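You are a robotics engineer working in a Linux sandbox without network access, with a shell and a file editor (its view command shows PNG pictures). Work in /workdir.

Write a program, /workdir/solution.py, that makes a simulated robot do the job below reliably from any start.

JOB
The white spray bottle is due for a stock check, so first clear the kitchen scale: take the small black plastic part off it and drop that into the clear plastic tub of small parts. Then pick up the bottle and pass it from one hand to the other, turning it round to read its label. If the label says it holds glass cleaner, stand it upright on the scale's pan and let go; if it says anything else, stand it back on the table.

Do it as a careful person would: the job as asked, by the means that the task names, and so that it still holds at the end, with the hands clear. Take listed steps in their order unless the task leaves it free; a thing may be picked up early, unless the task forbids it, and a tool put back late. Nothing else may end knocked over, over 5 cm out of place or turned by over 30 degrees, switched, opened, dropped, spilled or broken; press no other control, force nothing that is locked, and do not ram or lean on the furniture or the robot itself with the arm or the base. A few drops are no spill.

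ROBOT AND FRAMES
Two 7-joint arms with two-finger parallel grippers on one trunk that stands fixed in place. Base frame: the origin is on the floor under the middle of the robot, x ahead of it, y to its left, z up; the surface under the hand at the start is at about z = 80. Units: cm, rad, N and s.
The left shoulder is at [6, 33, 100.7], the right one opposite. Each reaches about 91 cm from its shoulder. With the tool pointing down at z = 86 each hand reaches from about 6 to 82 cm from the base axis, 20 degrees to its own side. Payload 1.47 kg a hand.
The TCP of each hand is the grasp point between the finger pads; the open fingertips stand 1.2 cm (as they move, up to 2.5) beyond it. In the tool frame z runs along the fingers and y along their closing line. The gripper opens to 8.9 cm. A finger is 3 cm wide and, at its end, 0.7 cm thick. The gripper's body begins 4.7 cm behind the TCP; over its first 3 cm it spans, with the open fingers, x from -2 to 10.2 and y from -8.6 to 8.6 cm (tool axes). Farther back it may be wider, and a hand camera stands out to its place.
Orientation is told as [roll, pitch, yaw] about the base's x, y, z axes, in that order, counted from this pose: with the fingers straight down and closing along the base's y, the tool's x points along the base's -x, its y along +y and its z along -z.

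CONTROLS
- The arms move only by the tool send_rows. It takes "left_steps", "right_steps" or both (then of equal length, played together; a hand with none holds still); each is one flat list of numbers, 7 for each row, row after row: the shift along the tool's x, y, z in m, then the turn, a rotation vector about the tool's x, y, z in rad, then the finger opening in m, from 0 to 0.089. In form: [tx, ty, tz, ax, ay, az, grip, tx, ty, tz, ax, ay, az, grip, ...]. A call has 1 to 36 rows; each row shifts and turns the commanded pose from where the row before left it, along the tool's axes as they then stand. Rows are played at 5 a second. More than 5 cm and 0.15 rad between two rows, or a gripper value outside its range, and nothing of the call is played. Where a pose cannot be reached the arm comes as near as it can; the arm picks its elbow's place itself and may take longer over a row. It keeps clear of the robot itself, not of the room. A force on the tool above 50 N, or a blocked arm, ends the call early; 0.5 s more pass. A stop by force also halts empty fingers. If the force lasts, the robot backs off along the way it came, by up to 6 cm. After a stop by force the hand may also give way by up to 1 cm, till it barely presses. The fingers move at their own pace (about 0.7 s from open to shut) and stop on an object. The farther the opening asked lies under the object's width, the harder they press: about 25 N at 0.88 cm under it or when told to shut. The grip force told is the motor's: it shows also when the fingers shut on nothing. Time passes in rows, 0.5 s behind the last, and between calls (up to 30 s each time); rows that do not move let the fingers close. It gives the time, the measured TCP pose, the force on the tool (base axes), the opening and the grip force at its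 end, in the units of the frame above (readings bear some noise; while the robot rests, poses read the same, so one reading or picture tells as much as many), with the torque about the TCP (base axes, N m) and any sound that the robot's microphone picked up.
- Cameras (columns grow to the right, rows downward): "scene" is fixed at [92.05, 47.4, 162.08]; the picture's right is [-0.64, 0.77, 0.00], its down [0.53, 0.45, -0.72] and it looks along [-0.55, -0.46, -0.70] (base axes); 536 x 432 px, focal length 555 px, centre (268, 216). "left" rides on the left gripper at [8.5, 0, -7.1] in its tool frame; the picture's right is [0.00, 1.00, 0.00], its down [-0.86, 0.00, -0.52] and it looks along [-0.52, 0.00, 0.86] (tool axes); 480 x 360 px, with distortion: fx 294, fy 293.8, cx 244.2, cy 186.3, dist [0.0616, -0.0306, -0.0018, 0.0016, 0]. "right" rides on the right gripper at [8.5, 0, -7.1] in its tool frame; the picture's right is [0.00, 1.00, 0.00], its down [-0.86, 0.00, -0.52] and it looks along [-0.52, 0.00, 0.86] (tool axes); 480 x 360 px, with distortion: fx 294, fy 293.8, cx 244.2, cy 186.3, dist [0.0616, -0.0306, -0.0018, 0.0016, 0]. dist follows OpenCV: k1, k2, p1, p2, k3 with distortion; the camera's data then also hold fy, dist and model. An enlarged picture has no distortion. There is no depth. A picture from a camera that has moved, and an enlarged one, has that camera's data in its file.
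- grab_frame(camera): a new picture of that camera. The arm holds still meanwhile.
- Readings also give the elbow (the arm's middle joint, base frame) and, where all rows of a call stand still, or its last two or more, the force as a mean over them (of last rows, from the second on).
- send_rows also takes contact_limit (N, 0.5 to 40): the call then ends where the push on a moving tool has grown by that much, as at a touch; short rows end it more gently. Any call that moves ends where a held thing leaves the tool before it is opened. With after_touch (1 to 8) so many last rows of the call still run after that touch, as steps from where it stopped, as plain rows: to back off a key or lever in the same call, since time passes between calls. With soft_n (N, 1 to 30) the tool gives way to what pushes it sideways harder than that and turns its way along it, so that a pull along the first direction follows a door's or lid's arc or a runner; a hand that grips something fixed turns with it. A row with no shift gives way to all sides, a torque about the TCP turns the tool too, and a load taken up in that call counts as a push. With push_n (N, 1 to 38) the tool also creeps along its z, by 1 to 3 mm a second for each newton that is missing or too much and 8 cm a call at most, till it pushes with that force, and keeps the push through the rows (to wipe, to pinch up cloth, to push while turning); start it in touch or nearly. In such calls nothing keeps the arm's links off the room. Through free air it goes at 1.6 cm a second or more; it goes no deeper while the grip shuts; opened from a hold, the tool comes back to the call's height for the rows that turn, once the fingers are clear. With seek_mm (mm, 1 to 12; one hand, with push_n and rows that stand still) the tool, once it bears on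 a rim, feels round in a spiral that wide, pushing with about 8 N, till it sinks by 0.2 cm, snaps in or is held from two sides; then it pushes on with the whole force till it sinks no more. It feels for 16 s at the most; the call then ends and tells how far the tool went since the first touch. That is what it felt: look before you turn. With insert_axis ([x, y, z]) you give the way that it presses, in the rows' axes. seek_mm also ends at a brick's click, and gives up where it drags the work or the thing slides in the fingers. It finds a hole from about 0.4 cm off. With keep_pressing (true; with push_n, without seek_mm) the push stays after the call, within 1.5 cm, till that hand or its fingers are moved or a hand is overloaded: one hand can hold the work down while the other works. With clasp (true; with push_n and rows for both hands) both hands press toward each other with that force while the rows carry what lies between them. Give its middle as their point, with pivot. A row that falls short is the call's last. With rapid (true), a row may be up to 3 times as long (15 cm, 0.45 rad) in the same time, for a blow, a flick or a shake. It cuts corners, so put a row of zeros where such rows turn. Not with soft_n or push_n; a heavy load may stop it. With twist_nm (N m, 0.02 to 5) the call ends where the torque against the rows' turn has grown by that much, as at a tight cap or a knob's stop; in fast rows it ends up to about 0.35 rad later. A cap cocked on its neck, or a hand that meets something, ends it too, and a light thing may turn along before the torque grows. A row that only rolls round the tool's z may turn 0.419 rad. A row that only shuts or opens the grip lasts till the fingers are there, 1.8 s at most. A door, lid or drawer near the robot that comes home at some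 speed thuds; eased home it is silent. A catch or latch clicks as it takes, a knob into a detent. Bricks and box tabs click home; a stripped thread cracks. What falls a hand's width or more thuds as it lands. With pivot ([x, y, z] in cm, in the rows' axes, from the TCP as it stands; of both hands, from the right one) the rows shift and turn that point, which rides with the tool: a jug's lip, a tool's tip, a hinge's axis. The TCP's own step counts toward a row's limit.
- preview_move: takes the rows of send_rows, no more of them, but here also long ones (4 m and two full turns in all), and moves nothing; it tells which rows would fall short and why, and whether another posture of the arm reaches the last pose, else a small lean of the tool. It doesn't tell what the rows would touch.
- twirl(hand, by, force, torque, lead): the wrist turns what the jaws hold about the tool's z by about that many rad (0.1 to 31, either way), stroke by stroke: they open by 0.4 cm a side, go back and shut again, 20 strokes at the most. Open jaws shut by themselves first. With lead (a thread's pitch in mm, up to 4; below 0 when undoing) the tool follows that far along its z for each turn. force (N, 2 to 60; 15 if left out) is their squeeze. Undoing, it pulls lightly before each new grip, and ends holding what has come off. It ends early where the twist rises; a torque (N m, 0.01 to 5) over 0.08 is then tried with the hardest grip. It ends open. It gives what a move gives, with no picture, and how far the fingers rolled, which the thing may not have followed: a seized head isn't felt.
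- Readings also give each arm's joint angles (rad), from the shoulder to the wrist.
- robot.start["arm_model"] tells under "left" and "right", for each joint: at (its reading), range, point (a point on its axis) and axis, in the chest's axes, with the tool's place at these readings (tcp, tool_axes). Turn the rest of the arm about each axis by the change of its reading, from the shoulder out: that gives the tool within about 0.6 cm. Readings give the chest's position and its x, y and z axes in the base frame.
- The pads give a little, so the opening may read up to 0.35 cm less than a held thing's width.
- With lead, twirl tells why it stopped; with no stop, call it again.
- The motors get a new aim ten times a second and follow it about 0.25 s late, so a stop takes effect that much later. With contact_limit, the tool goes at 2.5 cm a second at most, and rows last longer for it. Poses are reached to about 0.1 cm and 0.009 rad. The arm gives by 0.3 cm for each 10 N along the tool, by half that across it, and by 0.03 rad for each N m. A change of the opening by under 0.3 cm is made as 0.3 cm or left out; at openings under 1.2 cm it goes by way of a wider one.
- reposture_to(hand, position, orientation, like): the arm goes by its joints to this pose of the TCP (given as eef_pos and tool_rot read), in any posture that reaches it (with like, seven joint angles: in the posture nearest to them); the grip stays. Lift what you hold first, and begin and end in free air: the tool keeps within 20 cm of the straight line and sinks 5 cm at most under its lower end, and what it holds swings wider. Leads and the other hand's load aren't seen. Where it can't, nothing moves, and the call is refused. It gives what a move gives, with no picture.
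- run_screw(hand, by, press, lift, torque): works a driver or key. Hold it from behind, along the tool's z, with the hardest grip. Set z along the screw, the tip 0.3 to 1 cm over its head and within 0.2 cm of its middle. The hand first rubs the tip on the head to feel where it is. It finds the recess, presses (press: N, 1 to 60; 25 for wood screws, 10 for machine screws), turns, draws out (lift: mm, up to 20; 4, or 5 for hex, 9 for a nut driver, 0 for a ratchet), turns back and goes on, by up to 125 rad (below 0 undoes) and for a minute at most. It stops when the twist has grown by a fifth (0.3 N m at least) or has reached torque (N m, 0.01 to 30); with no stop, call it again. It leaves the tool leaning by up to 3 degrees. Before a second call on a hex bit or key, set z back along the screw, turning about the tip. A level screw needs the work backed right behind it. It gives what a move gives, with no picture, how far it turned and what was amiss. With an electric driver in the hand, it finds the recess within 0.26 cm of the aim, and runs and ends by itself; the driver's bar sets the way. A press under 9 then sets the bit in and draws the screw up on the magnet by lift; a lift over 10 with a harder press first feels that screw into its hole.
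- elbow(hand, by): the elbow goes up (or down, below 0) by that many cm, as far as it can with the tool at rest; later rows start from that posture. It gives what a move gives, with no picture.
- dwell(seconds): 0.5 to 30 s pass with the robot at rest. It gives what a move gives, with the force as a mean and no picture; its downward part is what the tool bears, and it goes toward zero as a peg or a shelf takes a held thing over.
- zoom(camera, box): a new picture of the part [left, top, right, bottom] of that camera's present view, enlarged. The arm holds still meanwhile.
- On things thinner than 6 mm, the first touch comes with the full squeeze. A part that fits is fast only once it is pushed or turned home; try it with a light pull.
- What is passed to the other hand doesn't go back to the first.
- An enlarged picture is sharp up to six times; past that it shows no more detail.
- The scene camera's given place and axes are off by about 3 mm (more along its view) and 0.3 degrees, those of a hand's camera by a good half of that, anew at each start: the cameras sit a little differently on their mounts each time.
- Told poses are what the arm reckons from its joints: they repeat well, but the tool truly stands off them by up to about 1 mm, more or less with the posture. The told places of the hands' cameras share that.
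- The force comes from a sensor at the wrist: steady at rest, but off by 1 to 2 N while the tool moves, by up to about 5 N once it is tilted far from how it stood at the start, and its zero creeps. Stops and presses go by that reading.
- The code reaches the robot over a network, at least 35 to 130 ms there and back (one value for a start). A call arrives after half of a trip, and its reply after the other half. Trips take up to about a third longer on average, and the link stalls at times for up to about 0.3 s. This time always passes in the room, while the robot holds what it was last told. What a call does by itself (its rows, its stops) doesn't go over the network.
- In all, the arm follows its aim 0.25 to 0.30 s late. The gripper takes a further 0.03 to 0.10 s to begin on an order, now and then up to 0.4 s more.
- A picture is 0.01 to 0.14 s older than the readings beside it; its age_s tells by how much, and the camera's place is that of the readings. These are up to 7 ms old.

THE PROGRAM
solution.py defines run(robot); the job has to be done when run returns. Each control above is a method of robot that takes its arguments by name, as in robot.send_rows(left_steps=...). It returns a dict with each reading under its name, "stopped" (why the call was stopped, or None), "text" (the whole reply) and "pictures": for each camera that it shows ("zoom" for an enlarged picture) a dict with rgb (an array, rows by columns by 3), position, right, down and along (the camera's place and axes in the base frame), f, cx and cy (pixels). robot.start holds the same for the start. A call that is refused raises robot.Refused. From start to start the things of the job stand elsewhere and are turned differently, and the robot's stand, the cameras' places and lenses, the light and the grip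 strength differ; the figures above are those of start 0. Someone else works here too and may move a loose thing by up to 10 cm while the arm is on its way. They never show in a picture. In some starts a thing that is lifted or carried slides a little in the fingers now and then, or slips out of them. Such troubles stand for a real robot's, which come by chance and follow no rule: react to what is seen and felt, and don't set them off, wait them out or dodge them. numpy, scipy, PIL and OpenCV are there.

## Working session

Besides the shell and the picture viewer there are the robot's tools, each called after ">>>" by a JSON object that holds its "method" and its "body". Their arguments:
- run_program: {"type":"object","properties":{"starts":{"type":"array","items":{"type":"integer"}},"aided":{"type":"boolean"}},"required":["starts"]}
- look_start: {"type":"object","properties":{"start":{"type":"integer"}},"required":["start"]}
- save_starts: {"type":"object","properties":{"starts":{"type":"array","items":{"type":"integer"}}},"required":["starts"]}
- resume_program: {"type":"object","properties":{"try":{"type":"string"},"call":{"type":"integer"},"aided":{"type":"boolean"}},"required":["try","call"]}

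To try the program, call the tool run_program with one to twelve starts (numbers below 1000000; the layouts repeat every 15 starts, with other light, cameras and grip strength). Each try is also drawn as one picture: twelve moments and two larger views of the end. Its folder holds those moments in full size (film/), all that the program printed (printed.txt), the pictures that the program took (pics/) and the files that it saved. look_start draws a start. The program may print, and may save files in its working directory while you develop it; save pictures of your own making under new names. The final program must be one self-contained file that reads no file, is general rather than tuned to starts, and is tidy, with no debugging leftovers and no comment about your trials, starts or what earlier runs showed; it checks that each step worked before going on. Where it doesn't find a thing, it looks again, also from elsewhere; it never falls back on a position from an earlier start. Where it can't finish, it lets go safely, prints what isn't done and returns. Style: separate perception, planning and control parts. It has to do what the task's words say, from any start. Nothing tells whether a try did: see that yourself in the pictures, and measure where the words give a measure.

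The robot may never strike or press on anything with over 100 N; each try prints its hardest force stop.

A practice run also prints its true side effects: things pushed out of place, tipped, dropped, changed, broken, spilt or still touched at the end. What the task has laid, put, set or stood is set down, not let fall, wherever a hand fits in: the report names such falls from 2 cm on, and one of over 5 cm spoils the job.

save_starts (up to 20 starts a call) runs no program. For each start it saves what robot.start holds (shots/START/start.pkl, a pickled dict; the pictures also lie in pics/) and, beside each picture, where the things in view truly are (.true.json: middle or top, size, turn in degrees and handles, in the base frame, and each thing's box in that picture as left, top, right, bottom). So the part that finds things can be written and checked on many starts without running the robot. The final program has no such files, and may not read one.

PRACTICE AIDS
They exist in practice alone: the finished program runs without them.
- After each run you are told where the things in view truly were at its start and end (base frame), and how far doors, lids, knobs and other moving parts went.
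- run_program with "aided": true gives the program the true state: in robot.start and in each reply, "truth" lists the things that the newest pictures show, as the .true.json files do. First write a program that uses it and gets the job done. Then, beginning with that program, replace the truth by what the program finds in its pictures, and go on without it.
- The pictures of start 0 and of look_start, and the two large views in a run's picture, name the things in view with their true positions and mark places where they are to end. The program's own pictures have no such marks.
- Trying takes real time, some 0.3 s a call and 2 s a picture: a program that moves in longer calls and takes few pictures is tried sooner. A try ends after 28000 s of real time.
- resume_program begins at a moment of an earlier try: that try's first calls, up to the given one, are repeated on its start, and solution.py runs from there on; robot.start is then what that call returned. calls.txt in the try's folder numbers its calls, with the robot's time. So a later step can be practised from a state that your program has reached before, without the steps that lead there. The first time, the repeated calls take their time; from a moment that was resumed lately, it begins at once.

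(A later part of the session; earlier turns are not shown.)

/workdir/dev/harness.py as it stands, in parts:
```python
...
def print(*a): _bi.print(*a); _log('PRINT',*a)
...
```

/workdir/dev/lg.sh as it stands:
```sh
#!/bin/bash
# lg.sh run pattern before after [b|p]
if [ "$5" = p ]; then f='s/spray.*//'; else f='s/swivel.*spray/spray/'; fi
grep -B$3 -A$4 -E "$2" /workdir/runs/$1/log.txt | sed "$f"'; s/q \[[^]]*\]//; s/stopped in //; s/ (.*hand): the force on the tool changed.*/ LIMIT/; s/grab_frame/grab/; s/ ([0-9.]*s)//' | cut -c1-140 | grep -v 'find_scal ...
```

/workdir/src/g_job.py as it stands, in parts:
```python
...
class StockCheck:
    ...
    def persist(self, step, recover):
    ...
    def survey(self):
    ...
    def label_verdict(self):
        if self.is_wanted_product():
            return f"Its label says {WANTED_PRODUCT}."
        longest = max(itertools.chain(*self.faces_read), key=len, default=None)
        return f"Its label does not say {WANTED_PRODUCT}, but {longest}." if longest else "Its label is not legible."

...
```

>>> {"method": "run_program", "body": {"starts": [0,9,1], "aided": true}}

```text
start 0: the program ran to its end; ended at 145 s after 89 calls; force stops 0; side effects: none; picture: runs/017_start0/film.png
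truly, at the start (base frame, cm): swivel housing middle [47.7, -18.8, 82.9], turned -74.0 degrees; plastic tub middle [74.2, 2.3, 82.4], turned -137.0 degrees; spray bottle middle [49.8, 29.1, 93.5], turned 121.0 degrees; kitchen scale pan top [49.8, -15.0, 81.8], turned -90.0 degrees; spray bottle trigger middle [51.7, 25.9, 102.5], turned to -0.0 degrees (shut 0.0, open 20.0); kitchen scale tare button middle [39.4, -20.5, 81.9], slid to -0.0 (shut 0.0, open 0.2); kitchen scale middle [48.0, -15.0, 80.9], turned -90.0 degrees; rechargeable battery middle [60.8, 22.6, 82.8], turned -15.0 degrees; rechargeable battery middle [61.0, 24.8, 82.8], turned -38.0 degrees; lamp driver board middle [62.5, -11.0, 80.9], turned -71.0 degrees; rechargeable battery middle [61.1, 26.9, 82.8], turned -61.0 degrees
truly, at the end (base frame, cm): swivel housing middle [47.7, -18.8, 82.9], turned -74.0 degrees; plastic tub middle [74.2, 2.3, 82.4], turned -137.0 degrees; spray bottle middle [50.0, -12.2, 95.3], turned -90.0 degrees; kitchen scale pan top [49.8, -15.0, 81.8], turned -90.0 degrees; spray bottle trigger middle [50.0, -8.5, 104.3], turned to -0.0 degrees (shut 0.0, open 20.0)
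truly, parts that move: spray bottle trigger turns from 0 (shut) to 20 (open) degrees: -0 at the start, -0 to -0 on the way, -0 at the end; kitchen scale tare button slides from 0 (shut) to 2 (open) mm: -0 at the start, -0 to -0 on the way, -0 at the end; slotted terminal screw turns from 0 (shut) to 340 (open) degrees: 0 at the start, 0 to 0 on the way, 0 at the end; cross-head terminal screw turns from 0 (shut) to 340 (open) degrees: 0 at the start, 0 to 0 on the way, 0 at the end
Setback: practice drop.
Setback: the bottle slid too far in the fingers.

start 9: the program ran to its end; ended at 124 s after 58 calls; force stops 0; side effects: spray tipped; spray was dropped, not set down; picture: runs/017_start9/film.png
truly, at the start (base frame, cm): swivel housing middle [54.7, -24.4, 82.9], turned -87.0 degrees; plastic tub middle [74.2, -2.7, 82.4], turned -137.0 degrees; spray bottle middle [37.0, 12.1, 93.5], turned -48.0 degrees; kitchen scale pan top [49.8, -20.0, 81.8], turned -90.0 degrees; spray bottle trigger middle [34.6, 14.8, 102.5], turned to -0.0 degrees (shut 0.0, open 20.0); kitchen scale tare button middle [39.4, -25.5, 81.9], slid to -0.0 (shut 0.0, open 0.2); rechargeable battery middle [60.8, 17.6, 82.8], turned -15.0 degrees; rechargeable battery middle [61.0, 19.8, 82.8], turned -38.0 degrees; rechargeable battery middle [61.1, 21.9, 82.8], turned -61.0 degrees; repair form pad middle [62.9, 7.6, 80.3], turned -97.0 degrees; rechargeable battery middle [61.3, 24.1, 82.8], turned -84.0 degrees; kitchen scale middle [48.0, -20.0, 80.9], turned -90.0 degrees; battery rack middle [61.2, 23.0, 80.8], turned -94.0 degrees; rechargeable battery middle [61.4, 26.2, 82.8], turned -107.0 degrees; rechargeable battery middle [61.6, 28.3, 82.8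], turned -130.0 degrees
truly, at the end (base frame, cm): swivel housing middle [54.7, -24.1, 82.9], turned -86.0 degrees; plastic tub middle [74.2, -2.7, 82.4], turned -137.0 degrees; spray bottle middle [48.2, 10.8, 85.3], turned -164.0 degrees; kitchen scale pan top [49.8, -20.0, 81.8], turned -90.0 degrees; kitchen scale tare button middle [39.4, -25.5, 81.9], slid to -0.0 (shut 0.0, open 0.2); kitchen scale middle [48.0, -20.0, 80.9], turned -90.0 degrees; slotted terminal screw middle [62.7, -37.4, 82.8], turned to 0.0 degrees (shut 0.0, open 340.0); terminal block middle [62.5, -39.0, 81.3], turned -97.0 degrees; radio board middle [63.5, -26.5, 80.9], turned -114.0 degrees; lamp driver board middle [62.5, -16.0, 80.9], turned -71.0 degrees; cleaning brush middle [61.5, -53.0, 81.7], turned -78.0 degrees
truly, parts that move: spray bottle trigger turns from 0 (shut) to 20 (open) degrees: -0 at the start, -0 to -0 on the way, -0 at the end; kitchen scale tare button slides from 0 (shut) to 2 (open) mm: -0 at the start, -0 to -0 on the way, -0 at the end; slotted terminal screw turns from 0 (shut) to 340 (open) degrees: 0 at the start, 0 to 0 on the way, 0 at the end; cross-head terminal screw turns from 0 (shut) to 340 (open) degrees: 0 at the start, 0 to 0 on the way, 0 at the end; pouch zip slides from 0 (shut) to 110 (open) mm: 0 at the start, 0 to 0 on the way, 0 at the end
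Setback: practice drop.
Stopping: could not find the bottle. Not done: pass the bottle over and read its label; stand the bottle down.

start 1: the program ran to its end; ended at 93 s after 50 calls; force stops 0; side effects: spray tipped; spray was dropped, not set down; picture: runs/017_start1/film.png
truly, at the start (base frame, cm): swivel housing middle [53.0, -5.0, 82.9], turned 84.0 degrees; plastic tub middle [74.2, 7.3, 82.4], turned -137.0 degrees; spray bottle middle [41.6, 10.3, 93.5], turned -57.0 degrees; kitchen scale pan top [49.8, -10.0, 81.8], turned -90.0 degrees; spray bottle trigger middle [39.6, 13.4, 102.5], turned to -0.0 degrees (shut 0.0, open 20.0); kitchen scale tare button middle [39.4, -15.5, 81.9], slid to -0.0 (shut 0.0, open 0.2); kitchen scale middle [48.0, -10.0, 80.9], turned -90.0 degrees; rechargeable battery middle [60.8, 27.6, 82.8], turned -15.0 degrees; rechargeable battery middle [61.0, 29.8, 82.8], turned -38.0 degrees; rechargeable battery middle [61.1, 31.9, 82.8], turned -61.0 degrees; slotted terminal screw middle [62.7, -27.4, 82.8], turned to 0.0 degrees (shut 0.0, open 340.0)
truly, at the end (base frame, cm): swivel housing middle [53.0, -5.1, 82.9], turned 84.0 degrees; plastic tub middle [74.2, 7.3, 82.4], turned -137.0 degrees; spray bottle middle [48.3, 22.8, 85.3], turned -165.0 degrees; kitchen scale pan top [49.8, -10.0, 81.8], turned -90.0 degrees; kitchen scale tare button middle [39.4, -15.5, 81.9], slid to -0.0 (shut 0.0, open 0.2); slotted terminal screw middle [62.7, -27.4, 82.8], turned to 0.0 degrees (shut 0.0, open 340.0); kitchen scale middle [48.0, -10.0, 80.9], turned -90.0 degrees; cross-head terminal screw middle [62.3, -30.6, 82.8], turned to 0.0 degrees (shut 0.0, open 340.0); terminal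 block middle [62.5, -29.0, 81.3], turned -97.0 degrees; radio board middle [63.5, -16.5, 80.9], turned -114.0 degrees; lamp driver board middle [62.5, -6.0, 80.9], turned -71.0 degrees; cleaning brush middle [61.5, -43.0, 81.7], turned -78.0 degrees; stripped cable end middle [73.1, -25.7, 82.0], turned -70.0 degrees; lid middle [71.0, -40.0, 84.7], turned -120.0 degrees; sooted glass fuse middle [69.6, -10.8, 80.3], turned -55.0 degrees
truly, parts that move: spray bottle trigger turns from 0 (shut) to 20 (open) degrees: -0 at the start, -0 to -0 on the way, -0 at the end; kitchen scale tare button slides from 0 (shut) to 2 (open) mm: -0 at the start, -0 to -0 on the way, -0 at the end; slotted terminal screw turns from 0 (shut) to 340 (open) degrees: 0 at the start, 0 to 0 on the way, 0 at the end; cross-head terminal screw turns from 0 (shut) to 340 (open) degrees: 0 at the start, 0 to 0 on the way, 0 at the end; pouch zip slides from 0 (shut) to 110 (open) mm: 0 at the start, 0 to 0 on the way, 0 at the end
Setback: practice drop.
The bottle has fallen over; standing it up.
Stopping: the right hand has no clear way to the bottle's neck. Not done: pass the bottle over and read its label; stand the bottle down.
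```

View /workdir/runs/017_start9/film.png

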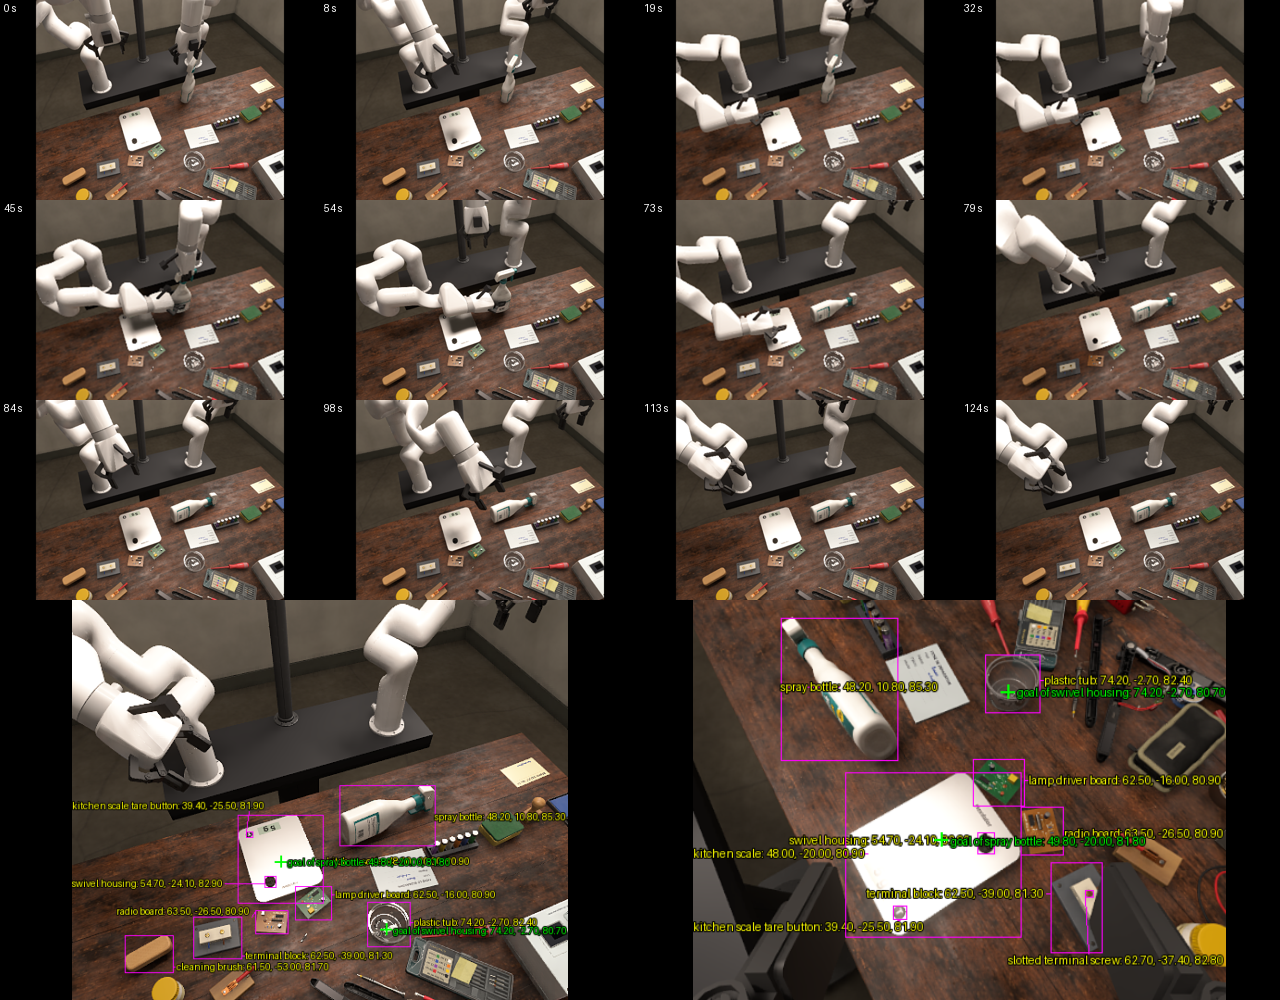

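```bash
cd /workdir && dev/lg.sh 017_start0 'practice drop' 6 60
```

```text
32 grab scene view 13 spray  [44.6, 8.7, 95.8] -91.0 1
   fit_bottle [44.68  8.76 82.25] yaw 89.6 tilt 0.3 s=37.5 True
   find_scale [ 47.7 -15.1  81.8] yaw -3.0 tilt 0.0
33 send r t 63.5 [44.56, 7.07, 92.16]  F [-0.9, -0.1, -7.5] w 5.64 
34 send r t 67.6 [49.62, -0.06, 91.95]  F [-0.8, 0.1, -7.7] w 5.64 
35 send r t 69.3 [49.57, 0.0, 92.02]  F [-1.1, 0.1, 0.2] w 7.49 
PRINT Setback: practice drop.
36 send r t 70.5 [49.57, 0.0, 92.02]  F [-0.9, 0.2, 0.3] w 8.87 
37 send r t 72.3 [49.52, -9.97, 91.96]  F [-1.0, 0.5, 0.1] w 8.87 
38 send l t 73.5 [29.67, 1.38, 115.67]  F [0.3, -0.2, 0.1] w 8.47 
39 send l t 75.2 [26.75, 1.94, 125.25]  F [0.6, -0.2, 0.2] w 8.47 
40 send l t 78.4 [30.14, 48.07, 122.01]  F [0.4, 0.2, -0.3] w 8.47 
41 grab scene view 14 spray  [49.3, 0.4, 93.5] -90.0 0
42 grab right view 15 spray  [49.3, 0.4, 93.5] -90.0 0
   find_bottle [4.938e+01 1.000e-02 8.000e+01] yaw 90.8 tilt 0.0
43 send r t 82.1 [49.53, -9.97, 91.96]  F [-0.9, 0.3, 0.2] w 8.87 
44 send r t 84.3 [49.62, -10.04, 115.91]  F [-0.3, 0.5, -0.3] w 8.87 
45 send r t 90.2 [49.36, 0.02, 115.01]  F [-0.4, 0.0, 0.1] w 8.87 
46 grab right view 16 spray  [49.3, 0.4, 93.5] -90.0 0
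   fit_bottle [ 4.92e+01 -5.00e-02  8.00e+01] yaw 90.3 tilt 0.0 s=12.7 True
47 send r t 91.7 [49.24, -0.05, 109.89]  F [-0.4, 0.0, -0.2] w 8.87 
48 send r t 94.3 [49.2, -0.08, 104.89]  F [-0.5, 0.1, 0.1] w 8.87 
49 grab right view 17 spray  [49.3, 0.4, 93.5] -90.0 0
   fit_bottle [49.2   0.31 80.  ] yaw 89.9 tilt 0.0 s=7.0 True
50 send r t 96.2 [49.23, -0.11, 105.08]  F [-0.9, 0.0, 2.5] w 2.39 
51 send r t 97.7 [49.24, -0.03, 108.06]  F [-0.6, 1.2, -2.2] w 2.39 
52 grab left view 18 spray  [49.2, 0.0, 93.5] -90.0 0
53 grab right view 19 spray  [49.2, 0.0, 93.5] -90.0 0
54 grab scene view 20 spray  [49.2, 0.0, 93.5] -90.0 0
   fit_bottle [4.922e+01 4.000e-02 7.994e+01] yaw 89.9 tilt 1.4 s=26.4 True
55 send r t 99.3 [49.23, -0.07, 108.06]  F [-0.4, 0.8, -4.5] w 2.39 row 3 LIMIT
56 send r t 100.7 [49.24, -0.05, 108.07]  F [-0.5, 0.2, -0.3] w 4.96 
57 send r t 103.7 [49.19, -0.04, 114.06]  F [-0.6, 0.3, -0.1] w 4.96 
58 send r t 105.3 [49.26, -0.07, 120.76]  F [-0.2, 0.1, -0.3] w 4.96 
PRINT Setback: the bottle slid too far in the fingers.
59 send r t 106.7 [49.25, -0.07, 120.76]  F [-0.8, 0.2, -0.1] w 7.49 
60 send r t 107.4 [49.19, -0.15, 120.9]  F [-0.4, 0.2, -0.1] w 7.49 
61 send l t 108.7 [30.11, 48.02, 122.04]  F [0.3, -0.3, 0.1] w 8.87 
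62 send l t 110.5 [30.16, 47.97, 132.06]  F [0.4, 0.0, 0.2] w 8.87 
63 send l t 111.8 [29.99, 47.98, 121.96]  F [0.9, -0.1, 0.1] w 8.87 
64 grab scene view 21 spray  [49.1, 0.0, 93.5] -90.0 0
65 grab right view 22 spray  [49.1, 0.0, 93.5] -90.0 0
   find_bottle [48.91 -0.48 80.  ] yaw 90.2 tilt 0.0
66 send r t 117.0 [49.2, -0.14, 120.89]  F [-0.4, 0.2, 0.0] w 8.87 
67 send r t 118.2 [48.9, -0.53, 114.86]  F [-0.3, 0.1, -0.2] w 8.87 
68 grab right view 23 spray  [49.1, 0.0, 93.5] -90.0 0
   fit_bottle [48.91 -0.42 80.  ] yaw 89.7 tilt 0.0 s=13.2 True
69 send r t 119.8 [48.91, -0.39, 109.92]  F [-0.4, 0.2, -0.2] w 8.87 
70 send r t 122.5 [48.89, -0.39, 104.95]  F [-0.5, 0.1, -0.2] w 8.87 
71 grab right view 24 spray  [49.1, 0.0, 93.5] -90.0 0
   fit_bottle [48.91 -0.   80.  ] yaw 91.5 tilt 0.0 s=7.2 True
72 send r t 124.2 [48.95, -0.42, 105.07]  F [0.5, -0.1, 2.3] w 2.39 
73 send r t 125.6 [48.96, -0.34, 107.83]  F [-0.6, 0.1, -8.1] w 2.39 
74 grab left view 25 spray  [49.0, 0.0, 96.3] -91.0 0
75 grab right view 26 spray  [49.0, 0.0, 96.3] -91.0 0
76 grab scene view 27 spray  [49.0, 0.0, 96.3] -91.0 0
   fit_bottle [48.72 -0.25 82.71] yaw 91.7 tilt 0.9 s=24.3 True
   find_scale [ 47.8 -15.3  81.8] yaw -0.4 tilt 0.0
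77 send r t 127.6 [48.85, -0.09, 108.66]  F [-0.4, 0.2, -8.0] w 2.39 
78 send r t 133.0 [49.8, -12.06, 108.39]  F [-0.4, 0.0, -8.2] w 2.39 
79 grab left view 28 spray  [49.8, -11.9, 96.8] -90.0 1
80 grab right view 29 spray  [49.8, -11.9, 96.8] -90.0 1
81 grab scene view 30 spray  [49.8, -11.9, 96.8] -90.0 1
   fit_bottle [ 49.43 -12.63  83.34] yaw 91.7 tilt 1.0 s=20.6 True
   find_scale [ 47.7 -15.3  81.8] yaw -0.4 tilt 0.0
82 send r t 136.7 [49.79, -12.1, 106.94]  F [-0.3, 0.2, -5.6] w 2.39 row 9 LIMIT
83 send r t 138.0 [49.81, -12.11, 106.93]  F [-0.3, 0.1, -5.5] w 2.39 row 4 LIMIT
```

```bash
cd /workdir && cat src/c_bottle.py
```

```text
# ======================================================================
# Perception: the bottle
# ======================================================================
# Its frame: the origin is the middle of its foot, x points along the nozzle,
# z up through the neck. The labels are on the faces toward +y and -y.

BODY_PROFILE = np.array([   # height, half length, half thickness
    (0.0, 4.9, 2.5), (0.5, 5.33, 2.9), (9.8, 5.33, 2.9), (11.0, 5.05, 2.8),
    (12.0, 4.55, 2.55), (14.0, 3.5, 2.07), (16.0, 2.45, 1.95), (18.0, 1.45, 1.45),
    (20.7, 1.33, 1.33)])
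BODY_SQUARENESS = 2.6
COLLAR = np.array([0.0, 0.0, 21.6])
NOZZLE = np.array([5.1, 0.0, 25.9])


def body_ring(height, half_length, half_thickness):
    ring = circle(1.0, 24)
    power = 2 / BODY_SQUARENESS if height < 15 else 1.0
    return np.sign(ring) * np.abs(ring) ** power * (half_length, half_thickness, 0) + UP * height


def bottle_pieces():
    """The bottle as convex pieces: their corners, and whether each is teal."""
    def body(first, last):
        return np.vstack([body_ring(*section) for section in BODY_PROFILE[first:last + 1]])

    def drum(radius, low, high):
        return np.vstack([circle(radius, 16) + UP * z for z in (low, high)])

    def slab(outline, half_width):
        return np.array([(x, y, z) for x, z in outline for y in (-half_width, half_width)])

    white = [body(0, 4), body(4, 5), body(5, 7), body(7, 8),
             slab([(-4.0, 23.0), (-3.5, 22.6), (-1.6, 23.7), (-1.6, 26.65), (-2.4, 26.6), (-3.2, 25.9)], 1.2),
             slab([(-1.6, 23.7), (0.7, 23.8), (4.4, 24.8), (4.4, 26.9), (-1.6, 26.65)], 1.2)]
    teal = [drum(1.62, 20.7, 22.6), drum(1.08, 22.6, 23.7),
            slab([(4.4, 25.1), (5.85, 25.1), (5.85, 26.65), (4.4, 26.65)], 0.78),
            slab([(3.2, 24.4), (4.0, 24.6), (4.6, 22.0), (3.95, 22.0)], 0.6),
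            slab([(3.95, 22.0), (4.6, 22.0), (4.4, 20.0), (3.85, 20.0)], 0.6)]
    return white + teal, [False] * len(white) + [True] * len(teal)


PIECES, PIECE_IS_TEAL = bottle_pieces()
PIECE_CORNERS = np.vstack(PIECES)
PIECE_MIDDLES = np.array([piece.mean(axis=0) for piece in PIECES])
PIECE_SPLITS = np.cumsum([len(piece) for piece in PIECES])[:-1]
WHITE, TEAL = 1, 2


class BottleMatch:
    """Compares the bottle's model, drawn at some pose, with one picture."""

    def __init__(self, view, guess):
        self.view = view
        self.weight = min(1.0, 35.0 / np.linalg.norm(guess.place(COLLAR) - view.camera.origin)) ** 2
        density = view.pixels_per_cm(guess.place(COLLAR))
        self.zoom = float(np.clip(9.0 / density, 0.4, 2.0))
        self.density = density * self.zoom
        margin = np.array(list(itertools.product((-3.5, 3.5), repeat=3)))
        left, top, right, bottom = view.box_round(guess.place(PIECE_CORNERS[::4])[:, None] + margin)
        self.usable = right - left > 12 and bottom - top > 12
        if not self.usable:
            return
        self.corner = np.array([left, top])
        method = cv2.INTER_AREA if self.zoom < 1 else cv2.INTER_LINEAR
        rgb, self.clear = (cv2.resize(image[top:bottom, left:right], None, fx=self.zoom, fy=self.zoom,
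                                      interpolation=method) for image in (view.rgb, view.clear))
        self.light = light = lightness(rgb)
        covered = (self.draw(guess) == WHITE) & (self.clear > 0.5)
        level = np.percentile(light[covered] if covered.any() else light, 70)
        rgb = balanced(rgb, covered & (light > level - 0.25))
        self.teal = tealness(rgb)
        self.plastic = np.maximum(np.clip((light - 2.0 * brownness(rgb) - level + 1.15) / 0.8, 0, 1), self.teal)
        self.focus(1.2)

    def focus(self, reach):
        """Look for the outline within about this many cm of where it is drawn."""
        sigma = reach * self.density
        share = blur(self.clear, sigma) + 1e-3
        outline, teal = ((image - blur(image * self.clear, sigma) / share) * self.clear / (sigma * self.density)
                         for image in (self.plastic, self.teal))
        self.gain = {WHITE: outline, TEAL: outline + 2.0 * teal}

    def draw(self, bottle):
        canvas = np.zeros(self.clear.shape, np.uint8)
        pixels = (self.view.project(bottle.place(PIECE_CORNERS)) - self.corner + 0.5) * self.zoom - 0.5
        outlines = np.split(np.rint(pixels * 16).astype(np.int32), PIECE_SPLITS)
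        distances = np.linalg.norm(bottle.place(PIECE_MIDDLES) - self.view.camera.origin, axis=1)
        for k in np.argsort(-distances):
            colour = TEAL if PIECE_IS_TEAL[k] else WHITE
            cv2.fillConvexPoly(canvas, cv2.convexHull(outlines[k]), colour, cv2.LINE_4, 4)
        return canvas

    def score(self, bottle):
        canvas = self.draw(bottle)
        return float(sum(gain[canvas == colour].sum() for colour, gain in self.gain.items()))

    def agreement(self, bottle):
        """For the drawn teal, the drawn white and the white's outline: their areas in cm2,
        and how much of each looks as it should."""
        canvas = self.draw(bottle)
        drawn = blur((canvas > 0).astype(np.float32), 0.3 * self.density)
        inward, lighter = np.gradient(drawn), np.gradient(blur(self.light, 0.3 * self.density))
        step = np.sum(np.multiply(inward, lighter), axis=0) / (np.sum(np.square(inward), axis=0) + 1e-9)
        regions = ((canvas == TEAL, self.teal > 0.3), (canvas == WHITE, self.plastic > 0.5),
                   ((canvas == WHITE) & (drawn < 0.85), step > 0.12))
        clear = self.clear > 0.5
        return np.array([(np.sum(region & clear), np.sum(region & clear & right))
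                         for region, right in regions]) / self.density ** 2


BottleFit = namedtuple("BottleFit", "frame score trusted")


def fit_bottle(views, guess, shifts, turns, pivot=(0.0, 0.0, 0.0), reaches=(1.2, 0.4)):
    """Fit the model, free to shift along and turn about the given directions.
    Far cameras count for less, as the error of their aim grows with the distance."""
    matches = [match for match in (BottleMatch(view, guess) for view in views) if match.usable]
    if not matches:
        return BottleFit(guess, 0.0, False)
    shifts, turns = np.reshape(shifts, (-1, 3)), np.reshape(turns, (-1, 3))
    centre = guess.place(pivot)

    def posed(state):
        rotation = turn(state[len(shifts):] @ turns)
        origin = centre + rotation @ (guess.origin - centre) + state[:len(shifts)] @ shifts
        return Frame(origin, rotation @ guess.axes)

    def score(state):
        return sum(match.weight * match.score(posed(state)) for match in matches)

    state = np.zeros(len(shifts) + len(turns))
    steps = np.array([0.6] * len(shifts) + [0.08] * len(turns))
    for reach in reaches:
        for match in matches:
            match.focus(reach)
        state, _ = climb(score, state, steps * reach, 2)
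    bottle = posed(state)
    areas, matched = sum(match.agreement(bottle) for match in matches).T
    teal, white, outline = matched / np.maximum(areas, (1.0, 15.0, 4.0))
    shows_teal = areas[0] > 1.5
    trusted = white > 0.7 and (teal > 0.4 and teal + outline > 0.9 if shows_teal else outline > 0.8)
    return BottleFit(bottle, sum(match.score(bottle) for match in matches), bool(trusted))


def fit_standing_bottle(views, guess, reaches=(1.2, 0.4)):
    return fit_bottle(views, guess, np.eye(3)[:2], UP, reaches=reaches)


def fit_lying_bottle(views, guess, reaches=(1.2, 0.4)):
    """It lies on a face, but its head or foot may rest on something."""
    return fit_bottle(views, guess, np.eye(3)[:2], [UP, guess.axes[:, 0]], (0.0, 0.0, 6.0), reaches)


LANDMARKS = [(COLLAR, TEAL, 1.5), (NOZZLE, TEAL, 1.2), ((4.2, 0, 22.0), TEAL, 0.6)] + [
    ((x, 0, z), WHITE, 0.2) for x, z in ((-2, 25.3), (1, 25.3), (3.3, 25.8), (0, 19), (0, 16), (-2.5, 12), (2.5, 12))]


def bottle_guesses(views, area, postures, foot_z):
    """Frames at which the bottle's white stretches and small teal spots show in the pictures."""
    grid = Grid(area, 0.0, 2.0)
    wide = Grid(np.add(area, (-BOTTLE_HEIGHT, BOTTLE_HEIGHT) * 2), 0.0, grid.density)
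    images = []
    for view in views:
        light = lightness(view.rgb)
        white = np.clip((light - np.median(light) - 0.25) / 0.5, 0, 1)
        teal = tealness(balanced(view.rgb, light > np.percentile(light, 92)))
        images.append({WHITE: blur(white, 1.0), TEAL: blur(teal, 1.0)})

    @functools.cache
    def plane(colour, z):
        points = wide.points + UP * z
        seen = sum(view.sample(image[colour], points) * view.sees(points) for view, image in zip(views, images))
        return seen - blur(seen, 2.5 * grid.density) * (colour == TEAL)

    def evidence(offset, colour):
        i, j = np.rint((offset[:2] + BOTTLE_HEIGHT) * grid.density).astype(int)
        rows, columns, _ = grid.points.shape
        return plane(colour, round(foot_z + offset[2], 1))[i:i + rows, j:j + columns]

    scores = np.array([sum(weight * evidence(axes @ point, colour) for point, colour, weight in LANDMARKS)
                       for axes in postures])
    return [Frame(at_height(place, foot_z), postures[np.argmax(scores[:, i, j])])
            for place, _, (i, j) in grid.peaks(scores.max(axis=0), 2.0, 5)]


STANDING = [turn(UP * yaw) for yaw in np.radians(np.arange(0, 360, 10))]
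LYING = [axes @ turn((roll, 0.0, 0.0)) for roll in (-np.pi / 2, np.pi / 2) for axes in STANDING]


def is_lying(bottle):
    return bottle.tilt > 1.0


def search_bottle(views, area, postures, foot_z, fitter):
    rough = [fitter(views, guess, reaches=(1.2,)) for guess in bottle_guesses(views, area, postures, foot_z)]
    best = max(rough, key=lambda fit: fit.score).frame
    return max((fitter(views, best.carry(Frame.level(np.zeros(3), flip))) for flip in (0.0, np.pi)),
               key=lambda fit: fit.score)


def find_standing_bottle(views, area=WORK_AREA, foot_z=TABLE_Z):
    """The frame of the bottle if it stands upright at this height, else None."""
    fit = search_bottle(views, area, STANDING, foot_z, fit_standing_bottle)
    return fit.frame if fit.trusted else None


def find_bottle(views, area, scale):
    """The frame of the bottle, whether it stands on the table or the scale or lies; or None."""
    on_table = search_bottle(views, area, STANDING, TABLE_Z, fit_standing_bottle)
    on_pan = search_bottle(views, area_round(scale.origin, 12.0), STANDING, SCALE_Z, fit_standing_bottle)
    fits = [on_pan if on_scale(scale, on_pan.frame.origin) and on_pan.score > on_table.score else on_table,
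            search_bottle(views, area, LYING, TABLE_Z + BODY_WIDTH / 2 + 0.1, fit_lying_bottle)]
    best = max(fits, key=lambda fit: fit.score)
    return best.frame if best.trusted else None
```

```bash
cd /workdir && cat > dev/hook_else.py <<'E'
# practice: another product is wanted, so that the bottle has to go back onto the table
WANTED_PRODUCT="OVEN CLEANER"
def _hook_run(self):
    self.survey(); self.still_to_do.pop(0)
    self.persist(self.inspect_and_pass_bottle, self.free_hands)
    print(self.label_verdict(), self.faces_read)
    self.persist(self.stand_bottle, self.free_hands)
StockCheck.run=_hook_run
E
./build.sh harness hook_else; cat src/d_label.py
```

```text
1968 solution.py


# ======================================================================
# Perception: the label
# ======================================================================

PRINT_DENSITY = 40.0        # pixels per cm of a flattened face
PRINT_SIZES = (0.3, 2.4)    # letters from this height to that are read
CAPITAL = 20                # rows of a capital letter as it is matched
ABOVE, BELOW = 2, 6         # further rows over it and under its baseline
LETTER_COST = 18.0
MOST_MISFIT = 0.37
LOOKALIKES = str.maketrans("IiftOoQ", "LLLLGGG", " ")

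Reading = namedtuple("Reading", "text misfit area")


def label_surface(bottle, eye):
    """Evenly spaced points of the face that is toward the eye, in rows and columns as it is read."""
    side = np.sign(bottle.local(eye)[1])
    _, half_length, half_thickness = BODY_PROFILE[1]
    share = np.linspace(0.95, -0.95, 200) * side
    x = half_length * share
    y = half_thickness * side * (1 - np.abs(share) ** BODY_SQUARENESS) ** (1 / BODY_SQUARENESS)
    arc = np.r_[0.0, np.cumsum(np.hypot(np.diff(x), np.diff(y)))]
    columns = np.arange(0.0, arc[-1], 1 / PRINT_DENSITY)
    heights = np.arange(10.5, 1.0, -1 / PRINT_DENSITY)[:, None]
    x, y, z = np.broadcast_arrays(np.interp(columns, arc, x), np.interp(columns, arc, y), heights)
    return bottle.place(np.stack([x, y, z], axis=-1))


def ink_masks(face):
    """Where a flattened face is lighter, and where darker, than its surroundings, by several margins."""
    grey = blur(face @ np.float32([0.45, 0.45, 0.1]), 0.7)
    window = np.ones((int(0.5 * PRINT_DENSITY) | 1,) * 2)
    high, low = (blur(extreme(grey, window), 3.0) for extreme in (cv2.dilate, cv2.erode))
    lead = (grey - (high + low) / 2) / np.maximum(high - low, 0.6 * high + 5.0)
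    return [sign * lead > margin for sign in (1, -1) for margin in (0.06, 0.2)]


def print_lines(ink):
    """Masks of the rows of letter-sized marks that stand side by side."""
    _, marks, stats, _ = cv2.connectedComponentsWithStats(ink.astype(np.uint8), connectivity=4)
    sizes = stats[:, 3] / PRINT_DENSITY
    numbers = np.flatnonzero((sizes > PRINT_SIZES[0]) & (sizes < PRINT_SIZES[1]))
    left, top, width, height = stats[numbers, :4].T
    lesser, greater = np.minimum.outer(height, height), np.maximum.outer(height, height)
    gap = np.maximum.outer(left, left) - np.minimum.outer(left + width, left + width)
    overlap = np.minimum.outer(top + height, top + height) - np.maximum.outer(top, top)
    beside = (gap < 1.1 * greater) & (gap > -0.4 * lesser) & (overlap > 0.7 * lesser) & (greater < 1.6 * lesser)
    count, lines = connected_components(beside, directed=False)
    return [np.isin(marks, numbers[lines == k]) for k in range(count) if np.sum(lines == k) >= 3]


def straightened(line, capital_share):
    """A line's mask, made level, upright and of the templates' size; its capitals are
    taken to have this share of the height of its tallest letters."""
    inked = np.flatnonzero(line.any(axis=0))
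    tops, bottoms = np.argmax(line, axis=0), len(line) - np.argmax(line[::-1], axis=0)
    size = np.percentile((bottoms - tops)[inked], 80)
    stretches = np.array_split(inked, max(int(len(inked) / size), 3))
    feet = np.array([stretch[np.argmax(bottoms[stretch])] for stretch in stretches])
    weights = np.ones(len(feet))
    for _ in range(5):
        baseline = np.poly1d(np.polyfit(feet, bottoms[feet], 2 if len(feet) > 6 else 1, w=weights))
        weights = 1 / (1 + ((bottoms[feet] - baseline(feet)) / (0.06 * size)) ** 2)
    rises = np.array([np.max(baseline(stretch) - tops[stretch]) for stretch in stretches])
    step = max(capital_share * np.median(rises[rises >= 0.85 * np.percentile(rises, 80)]) / CAPITAL, 0.5)
    x = np.arange(inked[0] - 8 * step, inked[-1] + 8 * step, step)
    up = (ABOVE + CAPITAL - 0.5 - np.arange(ABOVE + CAPITAL + BELOW))[:, None] * step
    smooth = blur(line.astype(np.float32), 0.7 * step)
    strips = (cv2.remap(smooth, np.float32(x + up * slant), np.float32(baseline(x) - 0.5 - up), cv2.INTER_LINEAR)
              for slant in np.arange(-0.15, 0.36, 0.05))
    return max(strips, key=lambda strip: np.sum(np.diff(strip.sum(axis=0)) ** 2))


def strokes(ink):
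    """For each column of a line, how much of its outline faces up, down, left and right in each row."""
    down, right = np.gradient(blur(ink, 0.6))
    return np.vstack([blur(np.maximum(slope, 0), 1.0)[::2] for slope in (down, -down, right, -right)]) * 6.0


def alphabets():
    """Drawings of all letters, in two typefaces and several weights."""
    font = ImageFont.load_default(120)

    def set_in_type(letter, weight):
        canvas = Image.new("L", (220, 220))
        ImageDraw.Draw(canvas).text((30, 150), letter, 255, font, "ls", stroke_width=weight)
        return np.asarray(canvas)

    def written(letter, weight):
        canvas = np.zeros((220, 220), np.uint8)
        return cv2.putText(canvas, letter, (30, 150), cv2.FONT_HERSHEY_SIMPLEX, 4.0, 255, 10 + 2 * weight)

    return [{letter: draw(letter, weight) / np.float32(255) for letter in string.ascii_letters}
            for draw in (set_in_type, written) for weight in (1, 4, 7, 10)]


@functools.cache
def letter_templates():
    """For each width in columns, the letters that may be so wide and their pictures."""
    templates = {}
    for alphabet in alphabets():
        inked = np.flatnonzero(alphabet["H"].any(axis=1))
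        step = len(inked) / CAPITAL
        rows = slice(round(inked[0] - ABOVE * step), round(inked[-1] + 1 + BELOW * step))
        for letter, drawing in alphabet.items():
            drawing = drawing[rows, drawing.any(axis=0)]
            natural = drawing.shape[1] / step
            for width in range(max(round(0.6 * natural), 2), round(1.3 * natural) + 1):
                small = cv2.resize(drawing, (width, ABOVE + CAPITAL + BELOW), interpolation=cv2.INTER_AREA)
                small = strokes(np.pad(small, ((0, 0), (6, 6))))[:, 6:-6]
                templates.setdefault(width, []).append((letter, small.ravel()))
    return {width: ([letter for letter, _ in entries], np.array([picture for _, picture in entries]))
            for width, entries in templates.items()}


def spell(strip):
    """The letters that explain a straightened line best, and the share of its ink that they miss."""
    strip, fits = strokes(strip), {}
    for width, (letters, pictures) in letter_templates().items():
        if width <= strip.shape[1]:
            windows = sliding_window_view(strip, (len(strip), width))[0].reshape(-1, pictures.shape[1])
            misses = (windows ** 2).sum(axis=1)[:, None] - 2 * windows @ pictures.T + (pictures ** 2).sum(axis=1)
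            fits[width] = misses.min(axis=1) + LETTER_COST, [letters[k] for k in misses.argmin(axis=1)]
    blank = (strip ** 2).sum(axis=0)
    best = [(0.0, "")]      # for the columns up to each: the least miss and its text
    for end in range(1, len(blank) + 1):
        options = [(best[-1][0] + blank[end - 1], best[-1][1] + " ")]
        for width, (misses, letters) in fits.items():
            if (start := end - width) >= 0:
                options.append((best[start][0] + misses[start], best[start][1] + letters[start]))
        best.append(min(options))
    miss, spaced = best[-1]
    words = (word.replace(" ", "") for word in spaced.split(" " * (CAPITAL // 3)))
    return " ".join(filter(None, words)), miss / (blank.sum() + 1e-6)


def read_print(faces):
    """The legible lines of large print, from the top down, each from the flattening that suits it best."""
    readings = [Reading(*spell(straightened(line, share)), line)
                for face in faces for ink in ink_masks(face) for line in print_lines(ink) for share in (1.0, 0.92)]
    legible = [reading for reading in readings if reading.misfit < MOST_MISFIT]
    kept = []
    for reading in sorted(legible, key=lambda r: r.misfit / np.sqrt(r.area.any(axis=0).sum())):
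        if not any(np.any(reading.area & other.area) for other in kept):
            kept.append(reading)
    return [reading.text for reading in sorted(kept, key=lambda r: np.nonzero(r.area)[0].mean())]


def read_label(view, bottle):
    surface = label_surface(bottle, view.camera.origin)
    return read_print(view.sample(view.rgb, surface + shift * bottle.axes[:, 0]) for shift in (-0.4, 0.0, 0.4))


def misspellings(lines, phrase):
    """The fewest letters in which any stretch of these lines differs from the phrase."""
    text, phrase = ("".join(words).translate(LOOKALIKES).upper() for words in (lines, phrase))
    edits = list(range(len(phrase) + 1))
    fewest = edits[-1]
    for seen in text:
        before, edits = edits, [0]
        for k, wanted in enumerate(phrase):
            edits.append(min(before[k] + (seen != wanted), before[k + 1] + 1, edits[k] + 1))
        fewest = min(fewest, edits[-1])
    return fewest


def names_wanted_product(lines):
    return misspellings(lines, WANTED_PRODUCT) <= 1


def names_other_product(lines):
    """Whether the lines hold a name that cannot be a misreading of the wanted one."""
    return misspellings(lines, WANTED_PRODUCT) > 3 and any(len(line) > 6 for line in lines)
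```

>>> {"method": "run_program", "body": {"starts": [6,12,8], "aided": true}}

```text
start 6: the program ran to its end; ended at 103 s after 45 calls; force stops 0; side effects: none; picture: runs/018_start6/film.png
truly, at the start (base frame, cm): swivel housing middle [43.5, -22.0, 82.9], turned -80.0 degrees; plastic tub middle [74.2, 2.3, 82.4], turned -137.0 degrees; spray bottle middle [42.7, 32.8, 93.5], turned 83.0 degrees; kitchen scale pan top [49.8, -15.0, 81.8], turned -90.0 degrees; spray bottle trigger middle [42.2, 29.2, 102.5], turned to -0.0 degrees (shut 0.0, open 20.0); slotted terminal screw middle [62.7, -32.4, 82.8], turned to 0.0 degrees (shut 0.0, open 340.0); cross-head terminal screw middle [62.3, -35.6, 82.8], turned to 0.0 degrees (shut 0.0, open 340.0); terminal block middle [62.5, -34.0, 81.3], turned -97.0 degrees; lid middle [71.0, -45.0, 84.7], turned -120.0 degrees; cleaning brush middle [61.5, -48.0, 81.7], turned -78.0 degrees; radio board middle [63.5, -21.5, 80.9], turned -114.0 degrees; stripped cable end middle [73.1, -30.7, 82.0], turned -70.0 degrees; flux jar middle [71.0, -45.0, 82.5], turned -120.0 degrees; kitchen scale tare button middle [39.4, -20.5, 81.9], slid to -0.0 (shut 0.0, open 0.2); kitchen scale middle [48.0, -15.0, 80.9], turned -90.0 degrees; cable lug block middle [74.0, -33.0, 81.2], turned -70.0 degrees
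truly, at the end (base frame, cm): plastic tub middle [74.2, 2.3, 82.4], turned -137.0 degrees; spray bottle middle [45.1, 9.1, 93.5], turned -91.0 degrees; kitchen scale pan top [49.8, -15.0, 81.8], turned -90.0 degrees; kitchen scale middle [48.0, -15.0, 80.9], turned -90.0 degrees; kitchen scale tare button middle [39.4, -20.5, 81.9], slid to -0.0 (shut 0.0, open 0.2); spray bottle trigger middle [45.1, 12.8, 102.5], turned to -0.0 degrees (shut 0.0, open 20.0); lamp driver board middle [62.5, -11.0, 80.9], turned -71.0 degrees; radio board middle [63.5, -21.5, 80.9], turned -114.0 degrees; repair form pad middle [62.9, 12.6, 80.3], turned -97.0 degrees; terminal block middle [62.5, -34.0, 81.3], turned -97.0 degrees; small nut middle [71.3, 5.4, 80.1], turned -80.0 degrees; hinge cap middle [74.7, -0.1, 80.9], turned -145.0 degrees; stripped cable end middle [73.1, -30.7, 82.0], turned -70.0 degrees; rechargeable battery middle [60.8, 22.6, 82.8], turned -15.0 degrees; rechargeable battery middle [61.0, 24.8, 82.8], turned -38.0 degrees; cable lug block middle [74.0, -33.0, 81.2], turned -70.0 degrees
truly, parts that move: spray bottle trigger turns from 0 (shut) to 20 (open) degrees: -0 at the start, -0 to -0 on the way, -0 at the end; slotted terminal screw turns from 0 (shut) to 340 (open) degrees: 0 at the start, 0 to 0 on the way, 0 at the end; cross-head terminal screw turns from 0 (shut) to 340 (open) degrees: 0 at the start, 0 to 0 on the way, 0 at the end; kitchen scale tare button slides from 0 (shut) to 2 (open) mm: -0 at the start, -0 to -0 on the way, -0 at the end; tool drawer slides from 0 (shut) to 300 (open) mm: 0 at the start, 0 to 0 on the way, 0 at the end
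Its label does not say OVEN CLEANER, but OLASS CLEANER. [['OLASS CLEANER', 'NEW', 'TSO'], []]
Stopping: the right hand has no clear way to the bottle's place. Not done: pass the bottle over and read its label; stand the bottle down.

start 12: the program ran to its end; ended at 99 s after 53 calls; force stops 0; side effects: none; picture: runs/018_start12/film.png
truly, at the start (base frame, cm): swivel housing middle [54.3, -19.6, 82.9], turned 91.0 degrees; plastic tub middle [74.2, -2.7, 82.4], turned -137.0 degrees; spray bottle middle [38.9, 1.6, 93.5], turned -152.0 degrees; kitchen scale pan top [49.8, -20.0, 81.8], turned -90.0 degrees; spray bottle trigger middle [42.2, 3.3, 102.5], turned to -0.0 degrees (shut 0.0, open 20.0); kitchen scale tare button middle [39.4, -25.5, 81.9], slid to -0.0 (shut 0.0, open 0.2); kitchen scale middle [48.0, -20.0, 80.9], turned -90.0 degrees; rechargeable battery middle [60.8, 17.6, 82.8], turned -15.0 degrees; slotted terminal screw middle [62.7, -37.4, 82.8], turned to 0.0 degrees (shut 0.0, open 340.0); rechargeable battery middle [61.0, 19.8, 82.8], turned -38.0 degrees; cross-head terminal screw middle [62.3, -40.6, 82.8], turned to 0.0 degrees (shut 0.0, open 340.0); radio board middle [63.5, -26.5, 80.9], turned -114.0 degrees; repair form pad middle [62.9, 7.6, 80.3], turned -97.0 degrees; rechargeable battery middle [61.1, 21.9, 82.8], turned -61.0 degrees; terminal block middle [62.5, -39.0, 81.3], turned -97.0 degrees; rechargeable battery middle [61.3, 24.1, 82.8], turned -84.0 degrees
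truly, at the end (base frame, cm): swivel housing middle [54.3, -19.6, 82.9], turned 91.0 degrees; plastic tub middle [74.2, -2.7, 82.4], turned -137.0 degrees; spray bottle middle [39.1, 1.6, 93.5], turned -90.0 degrees; kitchen scale pan top [49.8, -20.0, 81.8], turned -90.0 degrees; kitchen scale tare button middle [39.4, -25.5, 81.9], slid to -0.0 (shut 0.0, open 0.2); kitchen scale middle [48.0, -20.0, 80.9], turned -90.0 degrees; spray bottle trigger middle [39.1, 5.3, 102.5], turned to -0.0 degrees (shut 0.0, open 20.0); lamp driver board middle [62.5, -16.0, 80.9], turned -71.0 degrees; radio board middle [63.5, -26.5, 80.9], turned -114.0 degrees; sooted glass fuse middle [69.6, -20.8, 80.3], turned -55.0 degrees; terminal block middle [62.5, -39.0, 81.3], turned -97.0 degrees; repair form pad middle [62.9, 7.6, 80.3], turned -97.0 degrees; hinge cap middle [74.7, -5.2, 80.9], turned -145.0 degrees; stripped cable end middle [73.1, -35.7, 82.0], turned -70.0 degrees; rechargeable battery middle [60.8, 17.6, 82.8], turned -15.0 degrees; cable lug block middle [74.0, -38.0, 81.2], turned -70.0 degrees
truly, parts that move: spray bottle trigger turns from 0 (shut) to 20 (open) degrees: -0 at the start, -0 to -0 on the way, -0 at the end; kitchen scale tare button slides from 0 (shut) to 2 (open) mm: -0 at the start, -0 to -0 on the way, -0 at the end; slotted terminal screw turns from 0 (shut) to 340 (open) degrees: 0 at the start, 0 to 0 on the way, 0 at the end; cross-head terminal screw turns from 0 (shut) to 340 (open) degrees: 0 at the start, 0 to 0 on the way, 0 at the end; tool drawer slides from 0 (shut) to 300 (open) mm: 0 at the start, 0 to 0 on the way, 0 at the end
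Its label does not say OVEN CLEANER, but OLASS CLEANER. [[], ['OLASS CLEANER', 'NEW', 'TSO']]

start 8: the program ran to its end; ended at 97 s after 44 calls; force stops 0; side effects: none; picture: runs/018_start8/film.png
truly, at the start (base frame, cm): swivel housing middle [52.5, -16.0, 82.9], turned -179.0 degrees; plastic tub middle [79.2, 2.3, 82.4], turned -137.0 degrees; spray bottle middle [51.0, 29.2, 93.5], turned -128.0 degrees; kitchen scale pan top [54.8, -15.0, 81.8], turned -90.0 degrees; spray bottle trigger middle [53.2, 32.1, 102.5], turned to -0.0 degrees (shut 0.0, open 20.0); kitchen scale tare button middle [44.4, -20.5, 81.9], slid to -0.0 (shut 0.0, open 0.2); kitchen scale middle [53.0, -15.0, 80.9], turned -90.0 degrees; rechargeable battery middle [65.8, 22.6, 82.8], turned -15.0 degrees; rechargeable battery middle [66.0, 24.8, 82.8], turned -38.0 degrees; rechargeable battery middle [66.1, 26.9, 82.8], turned -61.0 degrees; repair form pad middle [67.9, 12.6, 80.3], turned -97.0 degrees; lamp driver board middle [67.5, -11.0, 80.9], turned -71.0 degrees; rechargeable battery middle [66.3, 29.1, 82.8], turned -84.0 degrees
truly, at the end (base frame, cm): swivel housing middle [52.5, -16.0, 82.9], turned -179.0 degrees; plastic tub middle [79.2, 2.3, 82.4], turned -137.0 degrees; spray bottle middle [50.0, 9.4, 93.5], turned -90.0 degrees; kitchen scale pan top [54.8, -15.0, 81.8], turned -90.0 degrees; kitchen scale middle [53.0, -15.0, 80.9], turned -90.0 degrees; kitchen scale tare button middle [44.4, -20.5, 81.9], slid to -0.0 (shut 0.0, open 0.2); spray bottle trigger middle [50.0, 13.1, 102.5], turned to -0.0 degrees (shut 0.0, open 20.0); lamp driver board middle [67.5, -11.0, 80.9], turned -71.0 degrees; radio board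 middle [68.5, -21.5, 80.9], turned -114.0 degrees; repair form pad middle [67.9, 12.6, 80.3], turned -97.0 degrees; terminal block middle [67.5, -34.0, 81.3], turned -97.0 degrees; small nut middle [76.3, 5.3, 80.1], turned -80.0 degrees; hinge cap middle [79.7, -0.2, 80.9], turned -145.0 degrees; coil spring middle [79.6, 1.3, 80.8], turned 179.0 degrees; stripped cable end middle [78.1, -30.7, 82.0], turned -70.0 degrees; rechargeable battery middle [65.8, 22.6, 82.8], turned -15.0 degrees
truly, parts that move: spray bottle trigger turns from 0 (shut) to 20 (open) degrees: -0 at the start, -0 to -0 on the way, -0 at the end; kitchen scale tare button slides from 0 (shut) to 2 (open) mm: -0 at the start, -0 to -0 on the way, -0 at the end; slotted terminal screw turns from 0 (shut) to 340 (open) degrees: 0 at the start, 0 to 0 on the way, 0 at the end; cross-head terminal screw turns from 0 (shut) to 340 (open) degrees: 0 at the start, 0 to 0 on the way, 0 at the end; tool drawer slides from 0 (shut) to 300 (open) mm: 0 at the start, 0 to 0 on the way, 0 at the end
Its label does not say OVEN CLEANER, but GLASS CLEANER. [[], ['GLASS CLEANER', 'NEW', 'TSO']]
Stopping: the right hand has no clear way to the bottle's place. Not done: pass the bottle over and read its label; stand the bottle down.
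```

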